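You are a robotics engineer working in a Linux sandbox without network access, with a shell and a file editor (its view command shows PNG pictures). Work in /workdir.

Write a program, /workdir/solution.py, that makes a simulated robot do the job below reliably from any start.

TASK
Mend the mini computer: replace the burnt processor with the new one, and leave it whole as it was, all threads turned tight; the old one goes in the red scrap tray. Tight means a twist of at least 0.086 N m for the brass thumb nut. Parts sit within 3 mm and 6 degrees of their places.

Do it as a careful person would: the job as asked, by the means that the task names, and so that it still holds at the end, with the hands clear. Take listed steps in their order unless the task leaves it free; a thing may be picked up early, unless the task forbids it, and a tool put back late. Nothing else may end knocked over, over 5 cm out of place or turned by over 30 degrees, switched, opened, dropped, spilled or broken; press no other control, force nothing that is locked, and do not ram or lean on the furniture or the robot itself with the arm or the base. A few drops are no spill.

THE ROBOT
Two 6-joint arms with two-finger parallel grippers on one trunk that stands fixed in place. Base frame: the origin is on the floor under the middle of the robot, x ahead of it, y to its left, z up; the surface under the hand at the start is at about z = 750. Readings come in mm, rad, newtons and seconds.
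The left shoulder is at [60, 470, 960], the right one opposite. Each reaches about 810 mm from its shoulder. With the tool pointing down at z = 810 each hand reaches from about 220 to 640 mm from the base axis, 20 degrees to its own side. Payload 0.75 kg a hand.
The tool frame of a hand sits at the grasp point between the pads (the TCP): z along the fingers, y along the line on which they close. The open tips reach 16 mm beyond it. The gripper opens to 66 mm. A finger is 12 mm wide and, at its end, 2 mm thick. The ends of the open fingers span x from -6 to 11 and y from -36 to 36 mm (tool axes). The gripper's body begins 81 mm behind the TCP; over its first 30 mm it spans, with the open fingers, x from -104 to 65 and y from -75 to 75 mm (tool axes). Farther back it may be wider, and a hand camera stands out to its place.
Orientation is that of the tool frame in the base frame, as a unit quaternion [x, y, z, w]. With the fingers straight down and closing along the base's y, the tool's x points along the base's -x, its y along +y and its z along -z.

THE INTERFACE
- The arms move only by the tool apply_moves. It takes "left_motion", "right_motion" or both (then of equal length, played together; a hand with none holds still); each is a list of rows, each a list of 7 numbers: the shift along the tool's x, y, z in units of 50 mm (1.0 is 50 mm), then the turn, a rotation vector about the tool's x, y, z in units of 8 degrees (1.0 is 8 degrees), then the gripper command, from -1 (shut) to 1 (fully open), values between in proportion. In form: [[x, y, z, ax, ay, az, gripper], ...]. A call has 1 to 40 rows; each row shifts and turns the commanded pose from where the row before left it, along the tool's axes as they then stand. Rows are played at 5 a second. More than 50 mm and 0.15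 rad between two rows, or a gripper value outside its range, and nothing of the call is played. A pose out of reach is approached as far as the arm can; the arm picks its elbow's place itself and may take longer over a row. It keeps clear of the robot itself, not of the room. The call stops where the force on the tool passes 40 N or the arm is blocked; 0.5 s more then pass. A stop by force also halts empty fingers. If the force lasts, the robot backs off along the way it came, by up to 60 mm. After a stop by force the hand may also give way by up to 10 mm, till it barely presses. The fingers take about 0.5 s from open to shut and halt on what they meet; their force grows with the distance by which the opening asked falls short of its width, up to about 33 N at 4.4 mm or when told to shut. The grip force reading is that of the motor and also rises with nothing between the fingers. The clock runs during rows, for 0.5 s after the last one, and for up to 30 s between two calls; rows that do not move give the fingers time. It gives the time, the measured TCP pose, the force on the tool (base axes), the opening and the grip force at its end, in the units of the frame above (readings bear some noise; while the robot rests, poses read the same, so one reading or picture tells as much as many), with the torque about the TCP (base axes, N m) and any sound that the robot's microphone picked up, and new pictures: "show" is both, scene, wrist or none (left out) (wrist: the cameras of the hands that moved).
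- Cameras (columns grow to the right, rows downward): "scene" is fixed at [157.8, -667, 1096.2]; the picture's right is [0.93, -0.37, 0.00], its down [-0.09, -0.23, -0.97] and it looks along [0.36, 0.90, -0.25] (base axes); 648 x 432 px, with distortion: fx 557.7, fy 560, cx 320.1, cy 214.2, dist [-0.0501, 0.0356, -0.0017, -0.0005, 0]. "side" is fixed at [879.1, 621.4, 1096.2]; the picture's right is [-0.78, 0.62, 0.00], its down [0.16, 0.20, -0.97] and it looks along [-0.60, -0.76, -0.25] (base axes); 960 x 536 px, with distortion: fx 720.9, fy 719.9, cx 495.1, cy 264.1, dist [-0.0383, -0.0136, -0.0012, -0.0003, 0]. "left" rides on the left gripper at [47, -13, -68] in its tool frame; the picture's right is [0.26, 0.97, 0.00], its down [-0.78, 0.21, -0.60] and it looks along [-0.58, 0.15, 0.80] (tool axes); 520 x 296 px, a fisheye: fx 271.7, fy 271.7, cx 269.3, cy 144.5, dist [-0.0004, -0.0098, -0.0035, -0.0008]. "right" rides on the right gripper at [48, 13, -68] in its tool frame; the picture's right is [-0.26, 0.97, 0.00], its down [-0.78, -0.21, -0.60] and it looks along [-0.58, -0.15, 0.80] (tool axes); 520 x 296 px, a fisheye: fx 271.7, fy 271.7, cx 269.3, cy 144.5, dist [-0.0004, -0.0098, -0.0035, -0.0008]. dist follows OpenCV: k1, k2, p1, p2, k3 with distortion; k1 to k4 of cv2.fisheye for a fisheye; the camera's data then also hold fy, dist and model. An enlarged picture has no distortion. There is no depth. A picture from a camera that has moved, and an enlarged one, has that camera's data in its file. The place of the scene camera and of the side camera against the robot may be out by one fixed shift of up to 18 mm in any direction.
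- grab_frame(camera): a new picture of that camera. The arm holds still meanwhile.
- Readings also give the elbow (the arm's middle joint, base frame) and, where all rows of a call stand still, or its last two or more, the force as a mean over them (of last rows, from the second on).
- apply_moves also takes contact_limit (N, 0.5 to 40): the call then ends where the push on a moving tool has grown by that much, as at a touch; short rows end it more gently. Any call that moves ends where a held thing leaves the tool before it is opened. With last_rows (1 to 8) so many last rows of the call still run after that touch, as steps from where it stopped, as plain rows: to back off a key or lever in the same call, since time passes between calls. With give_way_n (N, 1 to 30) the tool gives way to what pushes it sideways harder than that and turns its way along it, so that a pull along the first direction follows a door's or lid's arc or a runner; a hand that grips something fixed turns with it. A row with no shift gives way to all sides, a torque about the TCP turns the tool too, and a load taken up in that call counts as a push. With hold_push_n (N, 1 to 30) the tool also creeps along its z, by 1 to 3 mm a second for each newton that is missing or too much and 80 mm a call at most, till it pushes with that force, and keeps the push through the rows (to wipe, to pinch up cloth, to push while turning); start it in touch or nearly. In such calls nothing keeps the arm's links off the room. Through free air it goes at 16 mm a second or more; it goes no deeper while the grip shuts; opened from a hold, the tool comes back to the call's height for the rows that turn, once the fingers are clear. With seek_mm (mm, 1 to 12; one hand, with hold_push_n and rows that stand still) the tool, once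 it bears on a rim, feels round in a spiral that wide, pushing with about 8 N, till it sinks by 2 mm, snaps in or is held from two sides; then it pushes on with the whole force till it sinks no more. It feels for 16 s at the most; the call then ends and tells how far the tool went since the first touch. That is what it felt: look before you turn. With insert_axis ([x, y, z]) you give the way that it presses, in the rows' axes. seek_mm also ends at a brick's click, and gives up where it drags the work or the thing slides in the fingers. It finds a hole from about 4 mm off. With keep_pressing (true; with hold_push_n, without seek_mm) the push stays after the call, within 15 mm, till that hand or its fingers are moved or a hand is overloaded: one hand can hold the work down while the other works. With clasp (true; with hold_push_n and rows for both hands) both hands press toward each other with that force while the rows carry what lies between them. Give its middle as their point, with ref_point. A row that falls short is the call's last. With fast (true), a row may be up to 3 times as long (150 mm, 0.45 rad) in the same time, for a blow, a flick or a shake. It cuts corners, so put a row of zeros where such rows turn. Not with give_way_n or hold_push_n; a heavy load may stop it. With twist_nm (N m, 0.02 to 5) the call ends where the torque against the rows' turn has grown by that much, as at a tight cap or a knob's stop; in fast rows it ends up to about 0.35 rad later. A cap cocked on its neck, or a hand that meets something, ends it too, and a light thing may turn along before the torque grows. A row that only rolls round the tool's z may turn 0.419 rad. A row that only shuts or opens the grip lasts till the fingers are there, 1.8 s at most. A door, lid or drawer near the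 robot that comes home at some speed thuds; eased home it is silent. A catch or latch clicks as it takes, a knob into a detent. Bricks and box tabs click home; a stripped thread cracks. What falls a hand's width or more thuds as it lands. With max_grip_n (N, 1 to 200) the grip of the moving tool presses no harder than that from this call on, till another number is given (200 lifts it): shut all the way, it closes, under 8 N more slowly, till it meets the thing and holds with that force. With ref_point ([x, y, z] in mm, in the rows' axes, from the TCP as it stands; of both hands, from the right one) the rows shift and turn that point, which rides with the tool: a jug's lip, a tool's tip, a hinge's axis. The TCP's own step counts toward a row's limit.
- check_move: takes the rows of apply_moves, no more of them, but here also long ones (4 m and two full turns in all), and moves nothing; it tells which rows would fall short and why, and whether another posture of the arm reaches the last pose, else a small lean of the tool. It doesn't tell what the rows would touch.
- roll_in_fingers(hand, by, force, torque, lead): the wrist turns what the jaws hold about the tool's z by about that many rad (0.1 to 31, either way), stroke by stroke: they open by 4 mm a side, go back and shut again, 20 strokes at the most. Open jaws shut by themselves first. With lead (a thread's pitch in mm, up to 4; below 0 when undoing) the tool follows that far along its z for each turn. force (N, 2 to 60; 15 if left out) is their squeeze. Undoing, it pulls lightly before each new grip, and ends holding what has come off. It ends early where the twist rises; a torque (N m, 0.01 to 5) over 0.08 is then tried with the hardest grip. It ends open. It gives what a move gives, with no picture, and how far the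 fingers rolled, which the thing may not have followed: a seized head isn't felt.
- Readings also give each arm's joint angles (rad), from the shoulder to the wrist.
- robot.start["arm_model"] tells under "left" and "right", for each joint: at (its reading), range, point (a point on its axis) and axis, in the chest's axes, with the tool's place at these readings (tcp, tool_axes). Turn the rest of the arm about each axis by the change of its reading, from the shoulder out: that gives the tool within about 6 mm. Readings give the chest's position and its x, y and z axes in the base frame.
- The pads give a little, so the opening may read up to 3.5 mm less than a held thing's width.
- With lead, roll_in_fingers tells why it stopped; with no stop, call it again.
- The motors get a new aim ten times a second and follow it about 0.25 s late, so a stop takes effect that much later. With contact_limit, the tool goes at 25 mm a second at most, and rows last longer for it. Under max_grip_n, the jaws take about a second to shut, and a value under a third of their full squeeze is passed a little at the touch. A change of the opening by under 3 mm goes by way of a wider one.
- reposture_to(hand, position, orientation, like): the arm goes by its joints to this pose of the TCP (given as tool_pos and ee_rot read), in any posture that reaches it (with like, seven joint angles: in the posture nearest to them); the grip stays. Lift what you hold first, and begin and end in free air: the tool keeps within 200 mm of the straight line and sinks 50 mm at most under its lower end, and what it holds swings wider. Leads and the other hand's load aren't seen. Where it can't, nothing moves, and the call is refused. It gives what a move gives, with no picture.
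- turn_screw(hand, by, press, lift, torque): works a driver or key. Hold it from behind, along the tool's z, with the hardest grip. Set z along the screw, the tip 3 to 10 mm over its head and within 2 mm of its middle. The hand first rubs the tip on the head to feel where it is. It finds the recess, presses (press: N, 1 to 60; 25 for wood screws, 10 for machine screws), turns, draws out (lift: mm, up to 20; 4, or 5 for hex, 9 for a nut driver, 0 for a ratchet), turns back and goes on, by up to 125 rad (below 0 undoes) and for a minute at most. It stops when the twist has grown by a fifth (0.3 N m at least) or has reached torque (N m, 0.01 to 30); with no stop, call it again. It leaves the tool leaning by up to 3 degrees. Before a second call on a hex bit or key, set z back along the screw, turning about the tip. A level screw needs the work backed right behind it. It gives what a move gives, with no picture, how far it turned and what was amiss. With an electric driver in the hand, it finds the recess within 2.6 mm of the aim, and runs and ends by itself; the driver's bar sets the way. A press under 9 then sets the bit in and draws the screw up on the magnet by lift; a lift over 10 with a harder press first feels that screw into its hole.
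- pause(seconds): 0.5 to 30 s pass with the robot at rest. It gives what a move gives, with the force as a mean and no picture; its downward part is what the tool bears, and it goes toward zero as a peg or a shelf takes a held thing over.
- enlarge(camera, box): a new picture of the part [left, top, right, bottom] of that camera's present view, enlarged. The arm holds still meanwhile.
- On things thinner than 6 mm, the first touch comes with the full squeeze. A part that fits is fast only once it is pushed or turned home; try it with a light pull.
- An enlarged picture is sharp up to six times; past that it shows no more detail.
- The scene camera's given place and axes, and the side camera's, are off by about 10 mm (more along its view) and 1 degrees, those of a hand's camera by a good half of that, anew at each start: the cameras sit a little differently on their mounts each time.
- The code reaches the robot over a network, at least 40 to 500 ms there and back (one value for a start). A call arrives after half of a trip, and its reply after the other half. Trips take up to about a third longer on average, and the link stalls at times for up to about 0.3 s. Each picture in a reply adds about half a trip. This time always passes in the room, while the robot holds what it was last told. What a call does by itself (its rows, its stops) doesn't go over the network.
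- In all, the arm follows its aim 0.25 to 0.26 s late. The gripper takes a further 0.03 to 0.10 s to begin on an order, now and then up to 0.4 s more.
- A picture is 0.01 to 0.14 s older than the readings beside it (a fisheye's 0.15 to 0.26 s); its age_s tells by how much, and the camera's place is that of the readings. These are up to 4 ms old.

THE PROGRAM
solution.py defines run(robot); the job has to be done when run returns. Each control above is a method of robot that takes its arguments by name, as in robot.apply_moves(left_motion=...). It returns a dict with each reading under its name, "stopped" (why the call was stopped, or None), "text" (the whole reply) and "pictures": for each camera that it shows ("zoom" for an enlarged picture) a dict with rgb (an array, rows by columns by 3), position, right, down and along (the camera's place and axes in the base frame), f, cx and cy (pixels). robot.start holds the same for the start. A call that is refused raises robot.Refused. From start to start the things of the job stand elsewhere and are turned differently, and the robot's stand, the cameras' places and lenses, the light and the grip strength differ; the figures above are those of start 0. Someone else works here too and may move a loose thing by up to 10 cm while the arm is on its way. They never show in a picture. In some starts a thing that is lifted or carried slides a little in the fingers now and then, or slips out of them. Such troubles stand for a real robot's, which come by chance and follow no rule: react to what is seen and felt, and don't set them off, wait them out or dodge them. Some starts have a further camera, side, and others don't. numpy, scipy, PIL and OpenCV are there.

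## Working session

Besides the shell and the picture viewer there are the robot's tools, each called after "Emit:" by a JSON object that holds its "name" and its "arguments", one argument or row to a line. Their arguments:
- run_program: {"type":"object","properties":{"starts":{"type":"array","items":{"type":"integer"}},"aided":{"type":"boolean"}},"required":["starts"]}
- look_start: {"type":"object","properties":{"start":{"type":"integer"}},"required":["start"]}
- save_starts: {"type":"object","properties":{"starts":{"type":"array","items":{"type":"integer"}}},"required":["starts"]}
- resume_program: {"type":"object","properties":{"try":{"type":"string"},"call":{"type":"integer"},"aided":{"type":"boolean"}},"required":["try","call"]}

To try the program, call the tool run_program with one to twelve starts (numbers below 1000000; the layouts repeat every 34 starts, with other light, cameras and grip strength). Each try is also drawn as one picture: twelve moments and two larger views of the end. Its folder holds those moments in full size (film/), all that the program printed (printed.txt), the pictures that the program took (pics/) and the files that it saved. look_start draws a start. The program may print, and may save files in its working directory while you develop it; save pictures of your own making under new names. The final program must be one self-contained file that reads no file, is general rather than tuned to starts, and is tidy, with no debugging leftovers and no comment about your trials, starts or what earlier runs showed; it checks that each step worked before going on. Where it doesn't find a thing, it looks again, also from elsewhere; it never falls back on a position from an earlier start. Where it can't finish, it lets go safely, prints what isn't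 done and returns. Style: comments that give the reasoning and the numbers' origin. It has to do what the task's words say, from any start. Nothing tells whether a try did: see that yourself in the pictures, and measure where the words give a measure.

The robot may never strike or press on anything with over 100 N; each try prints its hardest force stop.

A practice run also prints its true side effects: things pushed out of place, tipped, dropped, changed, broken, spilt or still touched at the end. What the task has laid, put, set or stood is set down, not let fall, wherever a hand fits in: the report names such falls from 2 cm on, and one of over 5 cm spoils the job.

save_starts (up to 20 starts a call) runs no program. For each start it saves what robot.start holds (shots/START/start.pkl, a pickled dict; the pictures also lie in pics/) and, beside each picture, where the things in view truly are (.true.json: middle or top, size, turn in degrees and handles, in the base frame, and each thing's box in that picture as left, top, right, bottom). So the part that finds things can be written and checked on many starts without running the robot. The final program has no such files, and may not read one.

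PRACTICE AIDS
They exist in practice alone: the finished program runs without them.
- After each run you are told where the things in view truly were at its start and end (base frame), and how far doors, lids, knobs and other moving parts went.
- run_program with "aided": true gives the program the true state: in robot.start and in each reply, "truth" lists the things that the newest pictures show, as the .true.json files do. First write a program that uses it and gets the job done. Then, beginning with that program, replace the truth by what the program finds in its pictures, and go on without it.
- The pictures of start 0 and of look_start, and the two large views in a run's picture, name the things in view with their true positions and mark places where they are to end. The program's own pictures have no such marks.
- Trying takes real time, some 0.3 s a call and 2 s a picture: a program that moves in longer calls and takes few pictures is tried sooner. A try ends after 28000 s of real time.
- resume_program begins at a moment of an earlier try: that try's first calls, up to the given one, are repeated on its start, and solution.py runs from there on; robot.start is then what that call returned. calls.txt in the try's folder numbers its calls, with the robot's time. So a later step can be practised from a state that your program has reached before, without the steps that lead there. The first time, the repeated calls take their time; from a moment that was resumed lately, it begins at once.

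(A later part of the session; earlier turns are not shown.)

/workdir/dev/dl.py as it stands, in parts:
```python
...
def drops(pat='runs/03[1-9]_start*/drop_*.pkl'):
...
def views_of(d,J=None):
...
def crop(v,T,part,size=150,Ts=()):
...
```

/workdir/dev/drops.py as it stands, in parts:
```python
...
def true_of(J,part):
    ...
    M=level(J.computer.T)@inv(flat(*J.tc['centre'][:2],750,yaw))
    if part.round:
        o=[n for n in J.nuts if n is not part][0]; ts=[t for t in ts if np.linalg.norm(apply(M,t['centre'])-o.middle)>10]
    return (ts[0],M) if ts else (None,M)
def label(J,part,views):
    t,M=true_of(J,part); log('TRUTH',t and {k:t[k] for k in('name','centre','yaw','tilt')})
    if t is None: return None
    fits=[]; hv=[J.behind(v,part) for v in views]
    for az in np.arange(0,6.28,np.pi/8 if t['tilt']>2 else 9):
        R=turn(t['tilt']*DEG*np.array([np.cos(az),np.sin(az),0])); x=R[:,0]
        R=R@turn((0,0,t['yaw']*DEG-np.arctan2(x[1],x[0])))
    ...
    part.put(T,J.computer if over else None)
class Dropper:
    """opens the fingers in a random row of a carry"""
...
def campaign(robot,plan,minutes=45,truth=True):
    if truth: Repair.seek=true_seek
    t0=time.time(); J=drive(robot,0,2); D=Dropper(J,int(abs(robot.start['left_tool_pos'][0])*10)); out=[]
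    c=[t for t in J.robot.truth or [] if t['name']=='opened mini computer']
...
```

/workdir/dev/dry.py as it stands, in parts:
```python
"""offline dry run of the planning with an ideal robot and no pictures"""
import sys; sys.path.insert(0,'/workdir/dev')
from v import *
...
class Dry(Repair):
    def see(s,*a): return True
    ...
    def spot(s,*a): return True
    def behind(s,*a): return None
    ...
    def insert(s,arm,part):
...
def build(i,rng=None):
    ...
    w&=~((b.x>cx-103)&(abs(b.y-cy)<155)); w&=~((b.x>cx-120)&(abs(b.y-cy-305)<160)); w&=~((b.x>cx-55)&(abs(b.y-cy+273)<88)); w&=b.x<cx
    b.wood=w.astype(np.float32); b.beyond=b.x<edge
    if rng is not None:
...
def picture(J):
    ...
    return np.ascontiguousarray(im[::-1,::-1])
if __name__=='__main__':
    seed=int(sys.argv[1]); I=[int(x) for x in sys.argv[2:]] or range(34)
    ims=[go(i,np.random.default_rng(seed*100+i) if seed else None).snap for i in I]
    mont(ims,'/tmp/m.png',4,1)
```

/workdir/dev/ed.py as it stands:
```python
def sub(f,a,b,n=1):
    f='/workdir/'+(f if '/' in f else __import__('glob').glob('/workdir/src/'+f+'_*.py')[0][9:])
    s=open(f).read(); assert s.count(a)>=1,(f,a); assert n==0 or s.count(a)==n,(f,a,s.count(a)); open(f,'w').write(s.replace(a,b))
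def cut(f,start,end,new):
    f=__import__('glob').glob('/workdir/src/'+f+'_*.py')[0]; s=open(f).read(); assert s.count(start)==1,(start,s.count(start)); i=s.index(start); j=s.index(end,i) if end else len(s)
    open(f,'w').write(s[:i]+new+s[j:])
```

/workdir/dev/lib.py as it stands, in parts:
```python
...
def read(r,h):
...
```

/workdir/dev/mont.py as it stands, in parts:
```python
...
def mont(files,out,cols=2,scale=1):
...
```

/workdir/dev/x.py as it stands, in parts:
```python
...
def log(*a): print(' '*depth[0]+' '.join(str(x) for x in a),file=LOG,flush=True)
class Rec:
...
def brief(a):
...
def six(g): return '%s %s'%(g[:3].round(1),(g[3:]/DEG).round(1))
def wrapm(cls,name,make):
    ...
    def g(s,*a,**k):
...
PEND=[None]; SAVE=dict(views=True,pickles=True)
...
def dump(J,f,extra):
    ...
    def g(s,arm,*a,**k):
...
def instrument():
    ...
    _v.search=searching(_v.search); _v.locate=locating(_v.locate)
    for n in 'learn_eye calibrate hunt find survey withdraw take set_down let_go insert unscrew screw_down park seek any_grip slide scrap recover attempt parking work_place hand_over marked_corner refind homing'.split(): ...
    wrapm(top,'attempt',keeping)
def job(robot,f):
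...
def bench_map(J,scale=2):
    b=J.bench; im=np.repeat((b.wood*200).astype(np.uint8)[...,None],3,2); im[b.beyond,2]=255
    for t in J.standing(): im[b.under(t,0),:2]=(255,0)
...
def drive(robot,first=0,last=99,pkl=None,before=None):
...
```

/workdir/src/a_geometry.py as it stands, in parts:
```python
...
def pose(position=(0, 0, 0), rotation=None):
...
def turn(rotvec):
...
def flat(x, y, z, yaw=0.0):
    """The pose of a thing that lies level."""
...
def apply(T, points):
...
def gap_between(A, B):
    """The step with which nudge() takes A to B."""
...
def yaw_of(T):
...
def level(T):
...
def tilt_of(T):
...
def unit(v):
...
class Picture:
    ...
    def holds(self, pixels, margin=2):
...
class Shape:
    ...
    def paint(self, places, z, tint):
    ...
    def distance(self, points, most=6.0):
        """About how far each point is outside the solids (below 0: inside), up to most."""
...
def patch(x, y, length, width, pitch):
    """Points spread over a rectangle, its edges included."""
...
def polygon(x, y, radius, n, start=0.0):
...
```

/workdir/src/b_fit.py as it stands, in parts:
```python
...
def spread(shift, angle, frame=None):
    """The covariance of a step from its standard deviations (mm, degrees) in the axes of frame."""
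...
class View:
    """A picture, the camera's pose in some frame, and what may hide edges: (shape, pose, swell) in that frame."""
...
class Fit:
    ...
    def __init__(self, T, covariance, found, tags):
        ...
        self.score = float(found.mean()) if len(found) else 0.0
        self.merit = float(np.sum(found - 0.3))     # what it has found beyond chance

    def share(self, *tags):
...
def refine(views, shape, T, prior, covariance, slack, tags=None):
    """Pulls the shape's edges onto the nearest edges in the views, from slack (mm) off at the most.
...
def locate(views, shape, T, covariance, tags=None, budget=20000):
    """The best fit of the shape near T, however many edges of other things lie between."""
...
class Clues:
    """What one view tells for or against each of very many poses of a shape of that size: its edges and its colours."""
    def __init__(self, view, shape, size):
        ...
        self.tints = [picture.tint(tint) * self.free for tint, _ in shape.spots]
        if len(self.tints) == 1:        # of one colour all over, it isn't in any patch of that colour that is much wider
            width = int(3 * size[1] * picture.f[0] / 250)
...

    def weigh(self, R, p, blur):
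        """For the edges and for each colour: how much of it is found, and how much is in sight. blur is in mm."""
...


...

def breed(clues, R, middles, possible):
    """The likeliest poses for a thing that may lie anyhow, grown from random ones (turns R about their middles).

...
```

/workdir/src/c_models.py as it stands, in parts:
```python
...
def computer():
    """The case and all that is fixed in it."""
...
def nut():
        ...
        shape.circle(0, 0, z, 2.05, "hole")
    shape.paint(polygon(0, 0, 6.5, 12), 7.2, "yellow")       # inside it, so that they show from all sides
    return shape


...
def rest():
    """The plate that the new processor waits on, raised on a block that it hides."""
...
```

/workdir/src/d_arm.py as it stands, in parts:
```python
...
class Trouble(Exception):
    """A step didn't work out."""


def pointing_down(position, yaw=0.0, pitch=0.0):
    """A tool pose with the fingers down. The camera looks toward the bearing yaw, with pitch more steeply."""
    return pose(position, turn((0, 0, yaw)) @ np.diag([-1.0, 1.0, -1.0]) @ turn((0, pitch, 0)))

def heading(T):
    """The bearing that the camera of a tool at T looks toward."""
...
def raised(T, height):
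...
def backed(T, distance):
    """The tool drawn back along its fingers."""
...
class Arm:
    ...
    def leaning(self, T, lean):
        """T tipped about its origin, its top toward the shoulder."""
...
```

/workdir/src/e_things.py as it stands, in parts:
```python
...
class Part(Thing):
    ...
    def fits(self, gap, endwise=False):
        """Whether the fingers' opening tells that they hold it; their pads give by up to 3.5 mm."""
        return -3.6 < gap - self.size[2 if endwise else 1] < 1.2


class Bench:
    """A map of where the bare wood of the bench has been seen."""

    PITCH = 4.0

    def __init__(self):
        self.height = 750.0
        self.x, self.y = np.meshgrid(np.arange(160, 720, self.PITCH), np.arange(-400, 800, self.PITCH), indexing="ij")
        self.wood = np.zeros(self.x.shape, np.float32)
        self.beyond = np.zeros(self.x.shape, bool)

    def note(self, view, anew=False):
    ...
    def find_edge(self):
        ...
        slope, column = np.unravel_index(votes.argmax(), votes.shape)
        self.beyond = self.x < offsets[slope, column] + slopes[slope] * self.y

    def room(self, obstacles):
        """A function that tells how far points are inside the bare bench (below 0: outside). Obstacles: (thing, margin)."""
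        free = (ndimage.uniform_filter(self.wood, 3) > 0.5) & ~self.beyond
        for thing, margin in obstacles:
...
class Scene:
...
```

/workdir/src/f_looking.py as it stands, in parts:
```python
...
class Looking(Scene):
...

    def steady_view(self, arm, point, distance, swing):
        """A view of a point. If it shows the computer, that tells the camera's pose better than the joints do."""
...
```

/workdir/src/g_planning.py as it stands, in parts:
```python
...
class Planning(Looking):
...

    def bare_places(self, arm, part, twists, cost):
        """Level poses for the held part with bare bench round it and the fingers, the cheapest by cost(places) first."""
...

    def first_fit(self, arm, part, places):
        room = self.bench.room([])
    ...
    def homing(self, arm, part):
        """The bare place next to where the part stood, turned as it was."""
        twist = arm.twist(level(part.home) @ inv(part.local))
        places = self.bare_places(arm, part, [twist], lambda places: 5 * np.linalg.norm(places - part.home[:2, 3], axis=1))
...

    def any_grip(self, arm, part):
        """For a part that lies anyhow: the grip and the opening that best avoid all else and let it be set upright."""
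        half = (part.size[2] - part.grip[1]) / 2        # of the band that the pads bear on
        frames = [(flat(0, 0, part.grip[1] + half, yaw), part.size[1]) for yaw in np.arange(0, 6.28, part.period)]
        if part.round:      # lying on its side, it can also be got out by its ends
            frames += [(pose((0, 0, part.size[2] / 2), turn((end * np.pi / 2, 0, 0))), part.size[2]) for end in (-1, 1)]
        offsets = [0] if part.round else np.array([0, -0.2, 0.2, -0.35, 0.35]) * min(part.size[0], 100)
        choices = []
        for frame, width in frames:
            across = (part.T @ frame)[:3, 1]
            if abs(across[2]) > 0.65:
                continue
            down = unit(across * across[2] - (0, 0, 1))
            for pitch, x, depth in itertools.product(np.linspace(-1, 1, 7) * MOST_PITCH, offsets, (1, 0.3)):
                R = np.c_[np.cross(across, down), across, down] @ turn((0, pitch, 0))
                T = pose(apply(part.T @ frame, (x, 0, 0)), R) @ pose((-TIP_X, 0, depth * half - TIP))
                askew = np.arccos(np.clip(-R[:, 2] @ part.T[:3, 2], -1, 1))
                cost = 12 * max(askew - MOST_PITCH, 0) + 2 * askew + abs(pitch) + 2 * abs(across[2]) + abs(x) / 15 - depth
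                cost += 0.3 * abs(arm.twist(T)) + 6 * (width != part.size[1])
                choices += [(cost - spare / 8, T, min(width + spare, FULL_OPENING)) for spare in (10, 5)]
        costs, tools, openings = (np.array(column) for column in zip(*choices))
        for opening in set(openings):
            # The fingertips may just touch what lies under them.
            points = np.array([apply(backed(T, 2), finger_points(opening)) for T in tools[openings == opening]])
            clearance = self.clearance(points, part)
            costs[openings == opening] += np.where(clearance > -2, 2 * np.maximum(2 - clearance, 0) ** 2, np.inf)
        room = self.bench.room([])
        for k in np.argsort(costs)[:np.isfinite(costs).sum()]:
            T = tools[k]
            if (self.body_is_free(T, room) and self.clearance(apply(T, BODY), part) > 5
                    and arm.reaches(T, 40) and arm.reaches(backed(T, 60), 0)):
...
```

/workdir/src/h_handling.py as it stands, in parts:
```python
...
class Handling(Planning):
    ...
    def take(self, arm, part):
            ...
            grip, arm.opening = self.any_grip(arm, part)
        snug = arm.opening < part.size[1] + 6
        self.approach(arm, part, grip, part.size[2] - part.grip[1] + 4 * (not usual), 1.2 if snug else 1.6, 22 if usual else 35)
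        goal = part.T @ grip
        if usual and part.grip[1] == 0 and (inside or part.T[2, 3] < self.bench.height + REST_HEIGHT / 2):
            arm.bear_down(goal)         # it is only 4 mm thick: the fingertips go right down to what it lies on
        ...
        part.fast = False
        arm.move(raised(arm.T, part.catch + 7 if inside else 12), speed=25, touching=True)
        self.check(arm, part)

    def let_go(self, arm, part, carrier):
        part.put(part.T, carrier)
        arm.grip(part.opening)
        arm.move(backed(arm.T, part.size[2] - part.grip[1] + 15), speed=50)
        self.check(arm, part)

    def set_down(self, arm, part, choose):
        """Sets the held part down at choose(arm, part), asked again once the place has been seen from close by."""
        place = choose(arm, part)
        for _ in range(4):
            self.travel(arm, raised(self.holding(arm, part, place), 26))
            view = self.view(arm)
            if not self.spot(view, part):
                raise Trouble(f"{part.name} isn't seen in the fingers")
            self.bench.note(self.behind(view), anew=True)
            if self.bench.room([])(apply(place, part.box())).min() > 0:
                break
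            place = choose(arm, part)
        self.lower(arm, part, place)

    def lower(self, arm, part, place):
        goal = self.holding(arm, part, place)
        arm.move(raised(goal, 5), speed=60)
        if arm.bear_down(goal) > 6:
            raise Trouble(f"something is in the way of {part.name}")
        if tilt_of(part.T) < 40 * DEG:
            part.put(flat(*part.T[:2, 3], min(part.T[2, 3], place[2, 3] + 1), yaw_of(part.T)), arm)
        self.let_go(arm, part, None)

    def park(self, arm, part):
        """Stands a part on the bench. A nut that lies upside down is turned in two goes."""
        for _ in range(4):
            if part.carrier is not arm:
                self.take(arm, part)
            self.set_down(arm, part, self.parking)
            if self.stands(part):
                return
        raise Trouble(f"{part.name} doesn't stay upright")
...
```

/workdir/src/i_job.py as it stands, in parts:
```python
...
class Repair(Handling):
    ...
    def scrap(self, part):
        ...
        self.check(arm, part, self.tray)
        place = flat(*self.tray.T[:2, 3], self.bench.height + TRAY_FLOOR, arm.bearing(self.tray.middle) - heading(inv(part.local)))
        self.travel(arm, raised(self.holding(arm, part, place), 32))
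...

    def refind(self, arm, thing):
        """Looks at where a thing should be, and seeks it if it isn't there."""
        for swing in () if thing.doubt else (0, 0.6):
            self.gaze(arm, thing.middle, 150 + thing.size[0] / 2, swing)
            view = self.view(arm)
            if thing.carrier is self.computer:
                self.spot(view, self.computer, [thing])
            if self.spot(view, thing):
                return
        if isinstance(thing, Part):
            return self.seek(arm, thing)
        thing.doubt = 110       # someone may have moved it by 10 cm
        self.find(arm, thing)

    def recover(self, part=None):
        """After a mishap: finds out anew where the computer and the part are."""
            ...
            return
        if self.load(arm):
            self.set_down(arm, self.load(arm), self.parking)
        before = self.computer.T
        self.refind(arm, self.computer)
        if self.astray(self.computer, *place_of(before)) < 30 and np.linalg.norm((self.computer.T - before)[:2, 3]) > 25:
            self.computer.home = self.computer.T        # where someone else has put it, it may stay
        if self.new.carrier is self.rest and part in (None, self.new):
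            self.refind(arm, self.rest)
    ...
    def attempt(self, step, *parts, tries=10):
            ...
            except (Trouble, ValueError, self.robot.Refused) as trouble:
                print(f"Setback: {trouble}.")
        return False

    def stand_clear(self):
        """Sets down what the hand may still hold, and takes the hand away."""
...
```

```bash
cd /workdir; python - <<'E'
import sys; sys.path.insert(0,'dev')
from ed import *
# ---- looking
cut('f','    def steady_view(',None,'''    def steady_views(self, arm, point, distance, angles):
        """Views of a point by (swing, pitch). Where one shows the computer, that tells its pose better than the joints do."""
        views = []
        for swing, pitch in angles:
            with contextlib.suppress(Trouble):
                self.gaze(arm, point, distance, swing * DEG, pitch * DEG)
                view = self.view(arm)
                fit = self.fit(view, self.computer, self.computer.T, (3, 3, 1.5), (0.6, 0.6, 2))
                shift = self.computer.T @ inv(fit.T) if fit.good and fit.count > 250 else np.eye(4)
                views.append(View(view.picture, shift @ view.camera, [(shape, shift @ T, swell) for shape, T, swell in view.hiders]))
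        return views

    def over_case(self, points):
        return np.all(np.abs(apply(inv(self.computer.T), points)[..., :2]) < CASE / 2 + 5, -1)

    def strewn(self, part, place, count=30000):
        """Random turns and middles for a part that has fallen near the place, onto the bench or onto the computer."""
        random = np.random.default_rng(0)
        middles = np.c_[place[:2] + random.uniform(-120, 120, (count, 2)), np.full(count, self.bench.height)]
        most = (np.pi, np.arcsin(min(1, 65 / part.size[0])), np.pi / 2 if part.size[0] > 50 else np.pi)
        angles = random.uniform(-1, 1, (count, 3)) * most
        angles[:, 1:] *= random.choice([0, 0.5, 1], (count, 1))
        R = Rotation.from_euler("ZYX", angles).as_matrix()
        middles[:, 2] += self.over_case(middles) * random.uniform(14, 65, count) + np.abs(R[:, 2]) @ part.size / 2
        return R, middles

    def candidates(self, views, part, place):
        """Fits of a fallen part near the place, the best first. Its pins or guides may have caught it, too."""
        twins = [(thing.shape, thing.T, 1.5) for thing in self.others(part) if np.all(thing.size == part.size)]
        clues = [Clues(View(view.picture, view.camera, view.hiders + twins), part.shape, part.size) for view in views]
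        starts = breed(clues, *self.strewn(part, place), lambda middles: self.clearance(middles[:, None], part) > 0)
        starts += [T for start in starts[:1] + starts[4:6] for T in part.other_ways(start, 6)]
        starts.append(self.computer.T @ raised(part.seat, part.stops))
        views = [self.behind(view, part) for view in views]
        fits = sorted((refine(views, part.shape, T, T, spread(3, 8), 2.5) for T in starts), key=lambda fit: -fit.merit)
        return [fit for fit in fits if fit.score > 0.42 and coloured(clues, fit.T)]

    def examine(self, arm, part):
        """Looks at what may be the part from three sides, slantwise, and tries all the ways that it can lie there."""
        views = self.steady_views(arm, part.middle, 150 + part.size[0] / 2, ((70, -8), (0, -5), (-70, -8)))
        if len(views) < 2:
            return False
        clues = [Clues(view, part.shape, part.size) for view in views]
        views = [self.behind(view, part) for view in views]
        fits = [refine(views, part.shape, T, T, spread(3, 12), 2.5) for T in [part.T, *part.other_ways(part.T, 40)]]
        if not part.round:
            fits += [locate(views[k:] + views[:k], part.shape, fit.T, spread(4, 7))
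                     for fit in sorted(fits, key=lambda fit: -fit.merit)[:2] for k in range(len(views))]
        fit = max(fits, key=lambda fit: fit.merit)
        if fit.score < SURE or fit.count < 120 or not coloured(clues, fit.T):
            return False
        part.put(fit.T)
        return True

    def seek(self, arm, part):
        """Finds a part that may lie anyhow: round where it was last, then farther and farther from there."""
        last = part.T
        steps = [(0, 0), (0, 0), *polygon(0, 0, 160, 6), *polygon(0, 0, 300, 10)]
        tried = []
        for count, step in enumerate(steps):
            place = np.r_[last[:2, 3] + step, self.bench.height + 20]
            if self.bench.from_edge(place) < 0:
                continue
            part.put(last)
            part.doubt = 60
            angles = ((-110, -10), (-35, 5), (35, 5), (110, -10)) if count == 1 else ((-70, -8), (0, 10), (70, -8))
            views = self.steady_views(arm, place, 250, angles)
            fits = self.candidates(views, part, place) if len(views) > 1 else []
            for fit in fits:
                if sum(k == count for k, _ in tried) == 2:
                    break
                if any(np.linalg.norm(fit.T[:3, 3] - T[:3, 3]) < (20 if k == count else 5 * (count > 1)) for k, T in tried):
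                    continue
                tried.append((count, fit.T))
                part.put(fit.T)
                part.doubt = 25
                if self.examine(arm, part):
                    return self.adopt(part, last)
        part.put(last)
        part.doubt = 60
        raise Lost(f"{part.name} is nowhere to be seen")

    def adopt(self, part, last):
        """Of the poses that look the same, a found part gets the one nearest to its last. The bar is alike on both faces."""
        T = part.T
        if part is self.bar and T[2, 2] < 0:
            T = T @ pose((0, 0, 5.8), turn((np.pi, 0, 0)))
        T = max((T @ flat(0, 0, 0, yaw) for yaw in np.arange(0, 6.28, part.period)), key=lambda T: T[:3, 0] @ last[:3, 0])
        part.put(T, self.computer if self.over_case(part.middle) else None)
''')
s=open('/workdir/src/b_fit.py').read()
s=s.replace('''def breed(clues''','''def coloured(clues, T):
    """Whether a thing at T would have about the right colours."""
    sums = sum(clue.weigh(T[None, :3, :3], T[None, :3, 3], 0.7) for clue in clues)[1:, :, 0]
    return np.mean(sums[:, 0] / (sums[:, 1] + 0.1)) > 0.4


def breed(clues''')
open('/workdir/src/b_fit.py','w').write(s)
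sub('d','''    """A step didn't work out."""
''','''    """A step didn't work out."""


class Lost(Trouble):
    """A thing has been sought everywhere."""
''')
# ---- things
sub('e','''        return -3.6 < gap - self.size[2 if endwise else 1] < 1.2
''','''        return -3.6 < gap - self.size[2 if endwise else 1] < 1.2

    def other_ways(self, T, count):
        """Poses with the same middle as T that are easily taken for it; a nut's axis points in count directions."""
        if self.round:
            turns = [turn((0, 0, 2.4 * k)) @ turn((0, np.arccos(z), 0)) for k, z in enumerate(np.linspace(1, -1, count))]
        else:
            lying = turn((0, 0, np.arctan2(T[1, 0], T[0, 0])))
            turns = [R @ turn(quarter * np.pi / 2) for R in (T[:3, :3], lying) for quarter in np.diag([1, 0, 1])]
        middle = np.array([0, 0, self.size[2] / 2])
        return [pose(apply(T, middle) - R @ middle, R) for R in turns]
''')
sub('e','''        self.beyond = np.zeros(self.x.shape, bool)
''','''        self.edge = (0.0, 0.0)      # its near edge: x at y = 0, and the slope
''')
sub('e','''        self.beyond = self.x < offsets[slope, column] + slopes[slope] * self.y
''','''        self.edge = (offsets[slope, column], slopes[slope])

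    def from_edge(self, points):
        return points[..., 0] - self.edge[0] - self.edge[1] * points[..., 1]
''')
sub('e','''> 0.5) & ~self.beyond''','''> 0.5) & (self.from_edge(np.stack([self.x, self.y], -1)) > 0)''')
# ---- planning
cut('g','    def bare_places(','    def first_fit','''    def footing(self, part):
        """The level frame, in the tool's, on which the held part will stand: as upright as the hand's body lets it be."""
        box, up = apply(part.local, part.box()), part.local[:3, 2]
        axis, askew = unit(np.cross((0, 0, -1), up)), np.arccos(np.clip(-up[2], -1, 1))
        for lean in np.minimum(askew, np.arange(50, -1, -5) * DEG):
            R = turn((lean - askew) * axis) @ part.local[:3, :3]
            if (BODY @ R)[:, 2].min() > (box @ R)[:, 2].min() + 7:
                break
        return pose(R @ (*(box @ R)[:, :2].mean(0), (box @ R)[:, 2].min()), R)

    def bare_places(self, arm, part, twists, cost):
        """Level poses for the held part with bare bench round it and the fingers, the cheapest by cost(places) first."""
        room = self.bench.room([(thing, 18 if thing is self.computer else 8) for thing in self.standing(part)])
        places = patch(456, 228, 352, 1056, 8)
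        costs = cost(places) + np.maximum(80 - self.bench.from_edge(places), 0)     # near the edge, what falls may be lost
        fine = np.isfinite(costs) & (room(places) > 0)
        (x, y), costs = np.repeat(places[fine], len(twists), 0).T, np.repeat(costs[fine], len(twists))
        twist = np.tile(twists, fine.sum())
        yaw = np.arctan2(y - arm.chain.shoulder[1], x - arm.chain.shoulder[0]) + twist - heading(inv(self.footing(part)))
        clearance = room(placed(patch(0, 0, max(part.size[0], 26), part.opening + 10, 14), x, y, yaw)).min(1)
        for k in np.argsort(costs + 25 * np.abs(twist) - 3 * np.minimum(clearance, 22)):
            if clearance[k] >= 6:
                yield flat(x[k], y[k], self.bench.height, yaw[k])

    def holding(self, arm, part, place):
        """The tool pose that sets the held part on the place.

        Beyond REACH the burnt processor may be tipped onto its near edge: at 25 degrees its middle is 8 mm up.
        """
        upright = place @ inv(self.footing(part))
        for lean in np.arange(0, 26 if part is self.old else 1, 5) * DEG:
            T = arm.leaning(upright, lean)
            box = apply(T @ part.local, part.box())
            T[:3, 3] += place[:3, 3] - (*box[:, :2].mean(0), box[:, 2].min())
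            if arm.reaches(T, 45):
                return T
        raise Trouble(f"the {arm.side} arm can't reach the place for {part.name}")

''')
sub('g','level(part.home) @ inv(part.local))','level(part.home) @ inv(self.footing(part)))')
sub('i','heading(inv(part.local)))','heading(inv(self.footing(part))))')
cut('g','    def any_grip(',None,'''    def any_grip(self, arm, part):
        """For a part that lies anyhow: the grip and the opening that best avoid all else and let it be set upright."""
        choices = []
        for frame, width, depths, cost in part.holds():
            frame = part.T @ frame
            across = frame[:3, 1]
            if abs(across[2]) > 0.8 or width < part.size[1] and frame[2, 3] < part.middle[2] - 3:
                continue
            down = unit(across * across[2] - (0, 0, 1))
            for pitch, depth in itertools.product(np.linspace(-1, 1, 7) * MOST_PITCH, depths):
                R = np.c_[np.cross(across, down), across, down] @ turn((0, pitch, 0))
                T = pose(frame[:3, 3], R) @ pose((-TIP_X, 0, depth - TIP))
                askew = np.arccos(np.clip(-R[:, 2] @ part.T[:3, 2], -1, 1))
                more = 12 * max(askew - MOST_PITCH, 0) + 2 * askew + abs(pitch) + 2 * abs(across[2]) + 0.3 * abs(arm.twist(T))
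                choices += [(cost + more - depth / 4 - spare / 8, T, min(width + spare, FULL_OPENING)) for spare in (10, 5)]
        costs, tools, openings = (np.array(column) for column in zip(*choices))
        for opening in set(openings):
            # The fingertips may just touch what lies under them.
            points = np.array([apply(backed(T, 2), finger_points(opening)) for T in tools[openings == opening]])
            clearance = self.clearance(points, part)
            costs[openings == opening] += np.where(clearance > -2, 2 * np.maximum(2 - clearance, 0) ** 2, np.inf)
        room = self.bench.room([])
        for k in np.argsort(costs)[:np.isfinite(costs).sum()]:
            T = tools[k]
            way = np.vstack([apply(raised(backed(T, 50), height), finger_points(openings[k])) for height in (0, 12, 24)])
            if (self.body_is_free(T, room) and self.clearance(apply(T, BODY), part) > 5 and self.clearance(way, part) > 1
                    and arm.reaches(T, 40, 6) and arm.reaches(backed(T, 55), 10, 6)):
                return inv(part.T) @ T, openings[k]
        raise Trouble(f"the {arm.side} hand can't get at {part.name}")
''')
sub('e','''    def other_ways(''','''    def holds(self):
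        """All ways to grip it: a frame that the pads close on along its y, the width, depths for the fingertips, a cost."""
        length, width, height = self.size
        band = (height - self.grip[1]) / 2
        offsets = np.array([0] if self.round else [0, -0.2, 0.2, -0.35, 0.35]) * min(length, 100)
        for yaw in np.arange(0, 6.28, self.period):
            for x in offsets:
                yield flat(0, 0, height - band, yaw) @ pose((x, 0, 0)), width, (band, 0.3 * band), abs(x) / 15
        # Standing on edge, it can be pinched by its faces.
        for yaw, x, side in itertools.product([0] if self.round else np.arange(0, 6.28, self.period), offsets[:3][-2:], (-1, 1)):
            yield flat(0, 0, height / 2, yaw) @ pose((x, max(width / 2 - 9, 0), 0), turn((side * np.pi / 2, 0, 0))), height, (4, 1), 4

    def other_ways(''')
# ---- handling
cut('h','        snug = arm.opening','        goal = part.T @ grip','''        snug = arm.opening < part.size[1] + 6
        clear, far = (part.size[2] - part.grip[1], 22) if usual else (14, 36)
        self.approach(arm, part, grip, clear, 1.2 if snug else 1.6, far)
''')
sub('h','''        arm.move(raised(arm.T, part.catch + 7 if inside else 12), speed=25, touching=True)
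        self.check(arm, part)

    def let_go''','''        if inside and not usual and part.size[0] < 50:
            arm.move(backed(arm.T, 45), speed=30, touching=True)        # something may overhang it
        else:
            arm.move(raised(arm.T, part.catch + 7 if inside else 12), speed=25, touching=True)
        self.check(arm, part)

    def let_go''')
cut('h','    def let_go(','    def park(','''    def let_go(self, arm, part, carrier):
        part.put(part.T, carrier)
        arm.grip(part.opening)
        arm.move(backed(arm.T, part.size[2] - part.grip[1] + 15), speed=50)
        if not self.see(arm, part):
            self.refind(arm, part)

    def set_down(self, arm, part, choose):
        """Sets the held part down at choose(arm, part), asked again once the place has been seen from close by."""
        place = choose(arm, part)
        for _ in range(4):
            self.travel(arm, raised(self.holding(arm, part, place), 26))
            view = self.view(arm)
            seen = self.spot(view, part)
            if seen:
                self.bench.note(self.behind(view), anew=True)
            if self.bench.room([])(apply(place @ inv(self.footing(part)) @ part.local, part.box())).min() > 0:
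                break
            place = choose(arm, part)
        self.lower(arm, part, place, seen)

    def lower(self, arm, part, place, seen=True):
        """A part that isn't seen in the fingers has swung in them: it is lowered until it bears, however high that is."""
        goal = self.holding(arm, part, place)
        for height in (0,) if seen else (18, 9, 0):
            arm.move(raised(goal, height + 5), speed=60, touching=not seen)
            above = arm.bear_down(raised(goal, height))
            if above > (-2 if height else -99):
                break
        if seen and above > 6:
            self.bench.wood[self.bench.under(part, 10)] = 0
            raise Trouble(f"something is in the way of {part.name}")
        if tilt_of(part.T) < 40 * DEG:
            part.put(flat(*part.T[:2, 3], min(part.T[2, 3], place[2, 3] + 1), yaw_of(part.T)), arm)
        self.let_go(arm, part, None)

''')
# ---- job
cut('i','    def refind(','    def recover(','')
sub('f','''    def adopt(self''','''    def refind(self, arm, thing):
        """Looks at where a thing should be, and seeks it if it isn't there."""
        for swing in () if thing.doubt else (0, 0.6):
            self.gaze(arm, thing.middle, 150 + thing.size[0] / 2, swing)
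            view = self.view(arm)
            if thing.carrier is self.computer:
                self.spot(view, self.computer, [thing])
            if self.spot(view, thing):
                return
        if thing not in (self.computer, self.rest, self.tray):
            return self.seek(arm, thing)
        thing.doubt = 110       # someone may have moved it by 10 cm
        self.find(arm, thing)

    def adopt(self''')
sub('i','''        if self.load(arm):
            self.set_down(arm, self.load(arm), self.parking)
        before''','''        if self.load(arm):
            # It may have slid in the fingers, and it mustn't catch on anything when it is carried off.
            with contextlib.suppress(Trouble):
                arm.move(raised(arm.T, 20), speed=30, touching=True)
            self.see(arm, self.load(arm))
            self.set_down(arm, self.load(arm), self.parking)
        before''')
sub('i','''                print(f"Setback: {trouble}.")
''','''                print(f"Setback: {trouble}.")
                if isinstance(trouble, Lost):
                    break
''')
sub('dev/dry.py','b.beyond=b.x<edge','b.edge=(edge,0)')
sub('dev/x.py','im[b.beyond,2]=255','im[b.from_edge(np.stack([b.x,b.y],-1))<0,2]=255')
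E
cat > /tmp/ag.py <<'E'
import sys; sys.path.insert(0,'/workdir/dev')
from dl import *
def load(d):
    fs=sorted(glob.glob(d['dir']+'/job_*.pkl'),key=lambda f:int(f.split('_')[-1][:-4])); J0=pickle.load(open(fs[-1],'rb'))[1]
    J,part,V=views_of(d); J.bench.wood=np.maximum(J0.bench.wood,pickle.load(open(fs[1],'rb'))[1].bench.wood); J.bench.find_edge(); J.left.offsets=J0.left.offsets; J.computer.home=J0.computer.home; J.rest.home=J0.rest.home
    part.put(d['T']); J.adopt(part,d['last']); return J,part
def one(d):
    J,part=load(d); arm=J.left; t=time.process_time()
    s='%s %s at %s tilt %.0f reach %.0f'%(d['id'],part.name[4:14],(inv(J.computer.T)@part.T)[:3,3].round(),tilt_of(part.T)/DEG,arm.distance(part.middle))
    if J.usual_grip(arm,part) is not None: return 'usual',s
    try: g,o=J.any_grip(arm,part)
    except Trouble as e: return 'fail',s+' NO GRIP'
    T=part.T@g; s+=' open %.0f %s lean %.0f clear %.1f'%(o,'PINCH'*int(abs(g[2,1])>.7),180-tilt_of(T)/DEG,J.clearance(apply(backed(T,2),finger_points(o)),part))
    part.carrier,part.local=arm,inv(g)
    try: P=J.parking(arm,part); H=J.holding(arm,part,P); s+=' -> tilt %.0f lean %.0f'%(tilt_of(H@part.local)/DEG,180-tilt_of(H)/DEG)
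    except Trouble as e: return 'fail',s+' NO PARK'
    return ('ok' if tilt_of(H@part.local)<.1 and 'PINCH' not in s else 'two'),s+' %.1fs'%(time.process_time()-t)
if __name__=='__main__':
    from multiprocessing import Pool; from collections import Counter
    with Pool(2) as P: r=P.map(one,drops(),1)
    print(Counter(k for k,_ in r))
    for k,s in r:
        if k in('fail','two') or 'fan' in s and k=='ok': print(s)
E
export OMP_NUM_THREADS=1 OPENBLAS_NUM_THREADS=1; time python /tmp/ag.py
```

```text
Counter({'ok': 50, 'usual': 30, 'two': 18})
031s13/57 fan bracke at [-5. -2. 63.] tilt 0 reach 485 open 66  lean 0 clear 6.0 -> tilt 0 lean 0 0.4s
031s13/101 fan bracke at [-42.  41.  39.] tilt 36 reach 488 open 66  lean 38 clear 3.4 -> tilt 0 lean 15 0.5s
031s13/198 fan bracke at [-39.  37.  41.] tilt 42 reach 487 open 66  lean 43 clear 1.9 -> tilt 0 lean 13 0.7s
031s19/146 fan bracke at [-86.  85.  14.] tilt 30 reach 504 open 66  lean 30 clear 3.8 -> tilt 0 lean 0 0.4s
031s19/332 umb nut at [-58.  24.  28.] tilt 178 reach 470 open 28  lean 40 clear 1.0 -> tilt 98 lean 40 6.0s
031s19/501 umb nut at [45. 27. 27.] tilt 179 reach 559 open 28  lean 1 clear 0.1 -> tilt 139 lean 40 5.9s
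031s21/98 fan bracke at [-40.  38.  40.] tilt 37 reach 543 open 19 PINCH lean 53 clear 0.2 -> tilt 40 lean 50 3.6s
031s26/98 fan bracke at [45. 32. 34.] tilt 69 reach 522 open 24 PINCH lean 24 clear 2.1 -> tilt 40 lean 50 0.2s
031s27/64 fan bracke at [-123.  -67.    6.] tilt 11 reach 364 open 66  lean 13 clear 6.0 -> tilt 0 lean 2 0.4s
031s27/725 new proces at [-62.   1.  27.] tilt 115 reach 463 open 14 PINCH lean 28 clear 1.8 -> tilt 40 lean 50 1.5s
031s3/52 fan bracke at [-38. -39.  41.] tilt 39 reach 526 open 66  lean 39 clear 1.9 -> tilt 0 lean 0 0.6s
031s3/97 fan bracke at [-84. -88.  14.] tilt 28 reach 500 open 66  lean 28 clear 5.2 -> tilt 0 lean 0 0.4s
031s3/281 umb nut at [-28. -46.  25.] tilt 86 reach 516 open 22  lean 34 clear 0.9 -> tilt 27 lean 45 1.0s
031s3/429 umb nut at [ 60. -23.  28.] tilt 176 reach 517 open 28  lean 27 clear 1.7 -> tilt 116 lean 40 3.6s
031s3/454 umb nut at [ 60. -19.  28.] tilt 180 reach 513 open 28  lean 40 clear 1.4 -> tilt 100 lean 40 3.5s
031s31/95 fan bracke at [-108.   60.   13.] tilt 27 reach 447 open 66  lean 27 clear 4.3 -> tilt 0 lean 0 0.4s
031s31/363 umb nut at [24. 17. 56.] tilt 89 reach 478 open 28  lean 27 clear 6.0 -> tilt 17 lean 45 3.1s
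031s31/389 umb nut at [23. 19. 57.] tilt 88 reach 479 open 28  lean 27 clear 6.0 -> tilt 16 lean 45 2.9s
031s4/270 umb nut at [-44. -54.  31.] tilt 131 reach 354 open 28  lean 29 clear 1.8 -> tilt 65 lean 40 1.4s
031s4/361 umb nut at [51. 13. 28.] tilt 178 reach 465 open 28  lean 27 clear 2.1 -> tilt 110 lean 45 1.5s
031s4/386 umb nut at [50. 13. 28.] tilt 178 reach 461 open 28  lean 27 clear 2.0 -> tilt 110 lean 45 1.4s
031s5/93 fan bracke at [-77.  10.  73.] tilt 9 reach 464 open 66  lean 9 clear 3.2 -> tilt 0 lean 1 0.4s
031s5/242 umb nut at [-68. -19.  21.] tilt 50 reach 435 open 22  lean 14 clear 1.5 -> tilt 8 lean 40 2.4s
031s6/52 fan bracke at [-3. -3. 63.] tilt 0 reach 535 open 66  lean 0 clear 6.0 -> tilt 0 lean 0 0.4s
031s6/96 fan bracke at [-166.  -11.    3.] tilt 7 reach 459 open 66  lean 0 clear 6.0 -> tilt 0 lean 7 0.4s
031s6/418 umb nut at [ 13. -43.  28.] tilt 180 reach 508 open 28  lean 40 clear 0.9 -> tilt 100 lean 40 2.2s
031s8/94 fan bracke at [-19.  40.  40.] tilt 38 reach 533 open 66  lean 45 clear 2.0 -> tilt 0 lean 28 0.8s
031s8/146 fan bracke at [-53.  42.  51.] tilt 61 reach 508 open 24 PINCH lean 29 clear 6.0 -> tilt 40 lean 50 0.2s
031s9/49 fan bracke at [-69.  14.  72.] tilt 20 reach 398 open 66  lean 19 clear 6.0 -> tilt 0 lean 8 0.4s
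031s9/94 fan bracke at [-105.   48.   14.] tilt 26 reach 400 open 66  lean 26 clear 5.3 -> tilt 0 lean 4 0.4s
031s9/237 umb nut at [-68.  -4.  28.] tilt 179 reach 384 open 28  lean 40 clear -1.0 -> tilt 99 lean 40 2.2s
031s9/281 umb nut at [-68.  -9.  28.] tilt 178 reach 382 open 28  lean 40 clear 0.0 -> tilt 98 lean 40 2.7s
real	0m51.364s
user	1m37.597s
sys	0m1.916s
```

```bash
cd /workdir; python - <<'E'
import sys; sys.path.insert(0,'dev')
from ed import *
s=open('/workdir/dev/drops.py').read()
i=s.index('def label('); j=s.index('class Dropper')
s=s[:i]+'''def watch_seek():
    """logs the truth beside what the real seek finds, and saves its views"""
    seek,sv,cand,exam=Repair.seek,Repair.steady_views,Repair.candidates,Repair.examine; rec=[]; seen=[]
    def view(f):
        def g(s,arm,*a,**k):
            v=f(s,arm,*a,**k); v.picture.n=s.robot.n
            if seen and s.robot.truth and getattr(s,'tc',None):
                t,M=true_of(s,seen[0])
                if t: seen[1:]=[(t,M)]
            return v
        return g
    Repair.view=view(Repair.view)
    def sv2(s,arm,point,distance,angles):
        V=sv(s,arm,point,distance,angles); rec.append(dict(ns=[v.picture.n for v in V],cams=[v.camera for v in V],point=point,wide=distance==250)); return V
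    def cand2(s,views,part,place):
        t=time.process_time(); r=cand(s,views,part,place); log('CANDS',[(brief(inv(s.computer.T)@f.T),int(tilt_of(f.T)/DEG),round(f.score,2),int(f.merit)) for f in r[:4]],'%.1fs'%(time.process_time()-t)); return r
    def seek2(s,arm,part):
        rec.clear(); seen[:]=[part]; last=part.T; T=None; n=s.robot.n
        try: seek(s,arm,part); T=part.T; PEND[0][2].append((part.shape,T))
        finally:
            t,M=seen[1] if len(seen)>1 else (None,None); seen.clear()
            e=t and T is not None and (part.middle-apply(M,t['centre']),tilt_of(T)/DEG-t['tilt'])
            bad=e and (np.linalg.norm(e[0])>5 or abs(e[1])>12 and not(part is s.bar and t['tilt']>100))
            log('SEEK',brief(part),'rounds',len(rec),'LOST' if T is None else 'WRONG' if bad else 'ok','true',t and (apply(inv(s.computer.T)@M,t['centre']).round(),t['tilt']),'err',e and (e[0].round(1),round(e[1])))
            pickle.dump(dict(part=s.things.index(part),rounds=list(rec),T=T,last=last,truth=(t,M),computer=s.computer.T),open('seek_%03d.pkl'%n,'wb'))
    Repair.seek,Repair.steady_views,Repair.candidates=seek2,sv2,cand2
'''+s[j:]
s=s.replace('''    if truth: Repair.seek=true_seek
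    t0=time.time(); J=drive(robot,0,2);''','''    t0=time.time(); J=drive(robot,0,2); watch_seek();''')
open('/workdir/dev/drops.py','w').write(s)
sub('dev/x.py',"park seek any_grip","park seek examine any_grip")
sub('dev/x.py',"    wrapm(top,'attempt',keeping)","    wrapm(top,'attempt',keeping); _v.print=lambda *a:log('PRINT',*a)")
E
cat > solution.py <<'E'
import sys; sys.path.insert(0,'/workdir/dev')
from drops import *
def plan(J):
    o,i=J.take_out,J.put_in
    return [(o,J.bracket,1),(i,J.bracket,1),(o,J.bracket,1),(o,J.nuts[0],1),(o,J.nuts[1],1),(o,J.bar,1),(o,J.sink,1),(J.note_corner,J.old,0),(o,J.old,1),(i,J.new,1),(i,J.sink,1),(i,J.bar,1),(i,J.nuts[0],1),(i,J.nuts[1],1),(i,J.bracket,1)]
def run(robot): campaign(robot,plan,48)
E
cat > /tmp/a.py <<'E'
import sys; sys.path.insert(0,'/tmp')
from ag import *
D=drops()
for id in sys.argv[1:]:
    d=[x for x in D if x['id'][3:]==id][0]
    J,part=load(d); _,_,V=views_of(d); it=[V[:3],V[2:]]
    J.steady_views=lambda *a:it.pop(0) if it else []
    part.put(d['last']); t=time.time()
    try: J.seek(J.left,part); print(id,six(gap_between(d['T'],part.T)),brief(part.carrier),time.time()-t)
    except Lost as e: print(id,e)
E
python /tmp/a.py s13/101 s3/281 s6/595 s27/604 s3/529 s9/616 s5/498; python dev/dry.py 0 0 8 19 21
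```

```text
s13/101 [-0.1  0.2 -0. ] [-0.8 -0.3 -0.4] computer 10.200170993804932
s3/281 [ 0.5 -0.5 15.4] [-162.4   71.2   10.9] computer 6.183821678161621
s6/595 the heat sink is nowhere to be seen
s27/604 [-0.3 -0.   0.1] [-0.   0.9  0. ] computer 8.537833452224731
s3/529 [-10.8  -5.4  -0.2] [ -72.4  -34.1 -104.2] computer 9.111730337142944
s9/616 [-0.1 -0.1  0.3] [-0.6 -0.2 -0. ] computer 9.309304237365723
s5/498 [-3.1 -1.4  6. ] [-127.4  102.4    1.6] computer 9.28096318244934
0 ok ['slide 79/0', 'studs 549', 'slide 84/0', 'over 613 512'] 11s
8 ok ['slide 154/-23', 'studs 549', 'slide 159/24', 'rest back 3', 'over 524 610'] 11s
19 ok ['slide 228/0', 'studs 550', 'slide 232/0', 'rest back 6', 'over 567 574'] 12s
21 ok ['studs 553', 'over 573 525'] 10s
```

```bash
cd /workdir; cat > /tmp/b.py <<'E'
import sys; sys.path.insert(0,'/tmp')
from ag import *
D=drops(); ims=[]
for id in sys.argv[1:]:
    d=[x for x in D if x['id'][3:]==id][0]
    J,part=load(d); _,_,V=views_of(d); it=[V[:3],V[2:]]
    F=J.candidates(V[:3],part,d['last'][:3,3]); print([(six(gap_between(d['T'],f.T)),round(f.score,2),int(f.merit)) for f in F[:4]])
    J.steady_views=lambda *a:V[2:]
    part.put(F[0].T); print(J.examine(J.left,part),six(gap_between(d['T'],part.T)))
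    for v in V[3:]: ims+=[crop(v,d['T'],part,280,[d['T']]),crop(v,d['T'],part,280,[part.T])]
mont(ims,'/tmp/m.png',4,1)
E
python /tmp/b.py s6/595 s3/281 s3/529
```

```text
[('[-0.4  0.7  3.8] [ 3.5 28.   6.2]', 0.47, 286), ('[-1.7  1.   3.4] [ 4.  30.5  7.4]', 0.47, 279), ('[-1.7 -0.3  5.8] [ 2.  29.6  6.6]', 0.47, 274), ('[-1.7 -0.3  5.8] [ 2.  29.6  6.6]', 0.47, 274)]
False [-0.4  0.7  3.8] [ 3.5 28.   6.2]
[('[ 1.1 -1.2 15.5] [-173.7   -4.     8.8]', 0.64, 152), ('[ 1.1 -1.1 15.5] [-111.9 -130.3   -0.5]', 0.64, 151), ('[ 1.2 -1.3 15.5] [-112.3 -129.3   -1.2]', 0.64, 150), ('[-1.6  1.  12. ] [168.2  -0.8  19.9]', 0.61, 147)]
True [ 0.5 -0.5 15.4] [-174.7   -4.1    8.2]
[('[-10.    0.7   2.2] [114.7 -52.1 125.2]', 0.62, 196), ('[-3.1 -5.9  6. ] [ 29.  -98.5  -4.4]', 0.52, 181), ('[-8.4  1.8  2.9] [  30.6 -101.7    0.5]', 0.51, 178), ('[-8.4  1.8  2.9] [  30.6 -101.7    0.5]', 0.51, 178)]
True [-10.8  -5.4  -0.2] [ -72.4  -34.1 -104.2]
```

View /tmp/m.png

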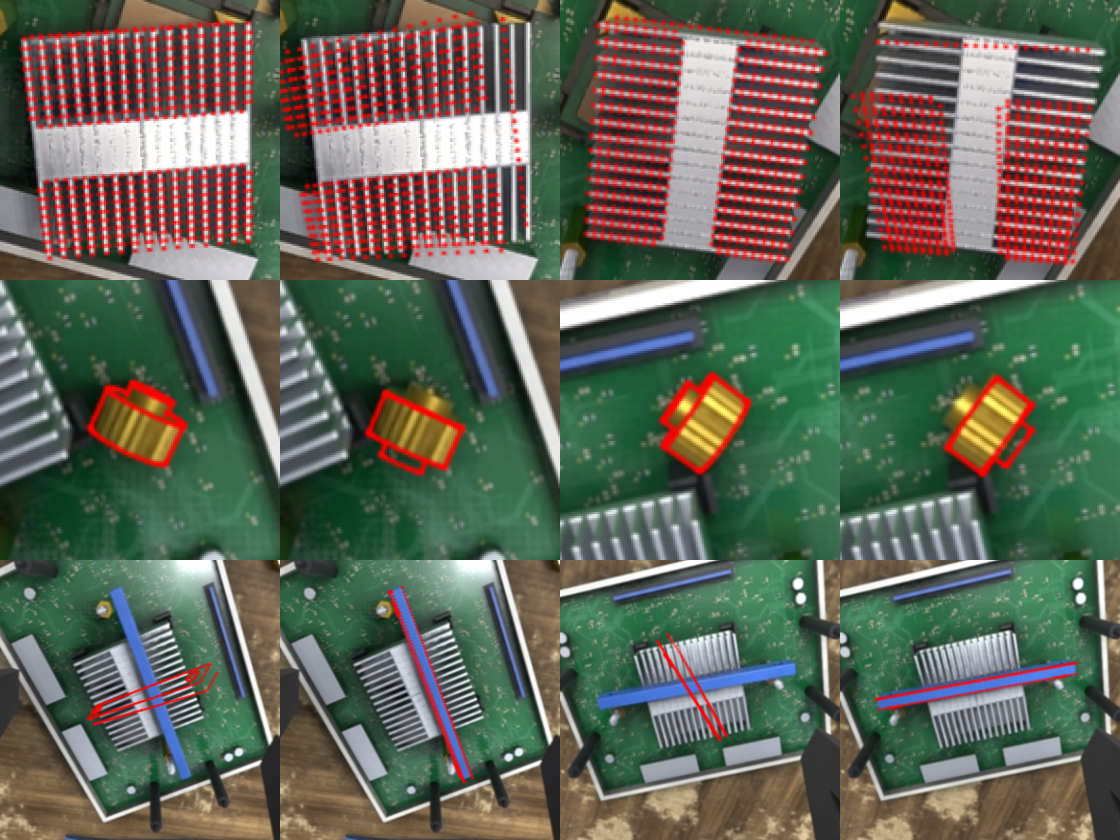

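```bash
cd /workdir; python - <<'E'
import sys; sys.path.insert(0,'dev')
from ed import *
sub('c','''    shape.paint(polygon(0, 0, 6.5, 12), 7.2, "yellow")       # inside it, so that they show from all sides''','''    for radius, z in ((6.5, 7.2), (3.5, 0.8)):      # inside it, so that they show from all sides
        shape.paint(polygon(0, 0, radius, 12), z, "yellow")''')
cut('b','        if len(self.tints) == 1:','    def weigh','''        if size[1] < 20:        # a slim thing is in no patch of its colour that is much wider
            square = np.ones((int(3 * size[1] * picture.f[0] / 250),) * 2, np.uint8)
            self.tints = [np.maximum(tint - cv2.morphologyEx(np.maximum(tint, 1 - self.free), cv2.MORPH_OPEN, square), 0)
                          for tint in self.tints]

''')
cut('b','def coloured(','def breed','''def ranked(fits, clues):
    """The fits that have about the right colours, the best first: by the edges found beyond chance, and by the colours."""
    poses = np.array([fit.T for fit in fits])
    sums = sum(clue.weigh(poses[:, :3, :3], poses[:, :3, 3], 0.7) for clue in clues)[1:]
    colours = np.mean(sums[:, 0] / (sums[:, 1] + 0.1), 0)
    merits = colours * [np.sum(fit.found - 0.3) for fit in fits]
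    return [fits[k] for k in np.argsort(-merits) if colours[k] > 0.4]


''')
sub('b','''        self.merit = float(np.sum(found - 0.3))     # what it has found beyond chance
''','')
cut('f','        fits = sorted((refine(views, part.shape, T, T, spread(3, 8), 2.5)','    def examine','''        fits = [refine(views, part.shape, T, T, spread(3, 8), 2.5) for T in starts]
        return [fit for fit in ranked(fits, clues) if fit.score > 0.42]

''')
cut('f','        fits = [refine(views, part.shape, T, T, spread(3, 12), 2.5)','        part.put(fit.T)\n        return True','''        if part.round:
            fits = [refine(views, part.shape, T, T, spread(3, 12), 2.5) for T in [part.T, *part.other_ways(part.T, 40)]]
        else:
            fits = [locate(views, part.shape, T, spread(4, 6), budget=8000) for T in part.other_ways(part.T)]
            fits += [locate(views[::-1], part.shape, fit.T, spread(4, 8)) for fit in ranked(fits, clues)[:2]]
        fits = ranked(fits, clues)
        if not fits or fits[0].score < SURE or fits[0].count < 120:
            return False
''')
sub('f','''        part.put(fit.T)
        return True

    def seek''','''        part.put(fits[0].T)
        return True

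    def seek''')
sub('f','part.other_ways(start, 6)','part.other_ways(start)')
sub('e','def other_ways(self, T, count):','def other_ways(self, T, count=6):')
sub('dev/drops.py',',int(f.merit))',')')
E
sed -i 's/,int(f.merit))/)/' /tmp/b.py
cat > /tmp/c.py <<'E'
import sys; sys.path.insert(0,'/tmp')
from ag import *
def one(d):
    J,part=load(d); _,_,V=views_of(d); it=[V[:3]]; tt,M=d['truth']; c=apply(M,tt['centre']); t=time.process_time(); n=[]
    def sv(arm,p,dist,ang):
        n.append(1); return (it.pop() if it else []) if dist==250 else V[2:]
    J.steady_views=sv; L=d['last'].copy()
    if np.abs(c-L[:3,3])[:2].max()>100: L[:3,3]=(L[:3,3]+c)/2
    part.put(L)
    try: J.seek(J.left,part)
    except Lost as e: return 0,'%s %s LOST'%(d['id'],part.name)
    e=part.middle-c; dt=tilt_of(part.T)/DEG-tt['tilt']; up=part.T[:3,2]@d['T'][:3,2]
    return np.linalg.norm(e)<5 and (abs(dt)<12 and up>.9 or part is J.bar and tt['tilt']>100) and len(n)==2,'%s %s err %s tilt %d dt %d up %.1f n%d %.0fs'%(d['id'],part.name,e.round(),tt['tilt'],dt,up,len(n),time.process_time()-t)
if __name__=='__main__':
    from multiprocessing import Pool
    cv2.setNumThreads(1)
    with Pool(2) as P: r=P.map(one,drops(),1)
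    print(sum(g for g,_ in r),len(r))
    for g,s in r:
        if not g: print(s)
E
export OMP_NUM_THREADS=1 OPENBLAS_NUM_THREADS=1; time python /tmp/c.py
```

```text
90 98
031s26/98 the fan bracket LOST
031s27/725 the new processor LOST
031s3/529 the clamp bar err [-1. -1. -1.] tilt 90 dt 0 up -0.4 n2 10s
031s31/708 the heat sink err [  -1. -139.   -2.] tilt 14 dt 62 up 0.2 n2 9s
031s31/850 a thumb nut err [ 0.  1. -0.] tilt 0 dt 12 up 1.0 n2 7s
031s31/947 a thumb nut err [ 2. -0.  7.] tilt 0 dt 16 up 0.9 n2 6s
031s6/966 a thumb nut LOST
031s8/146 the fan bracket LOST
real	7m29.117s
user	14m33.960s
sys	0m5.317s
```

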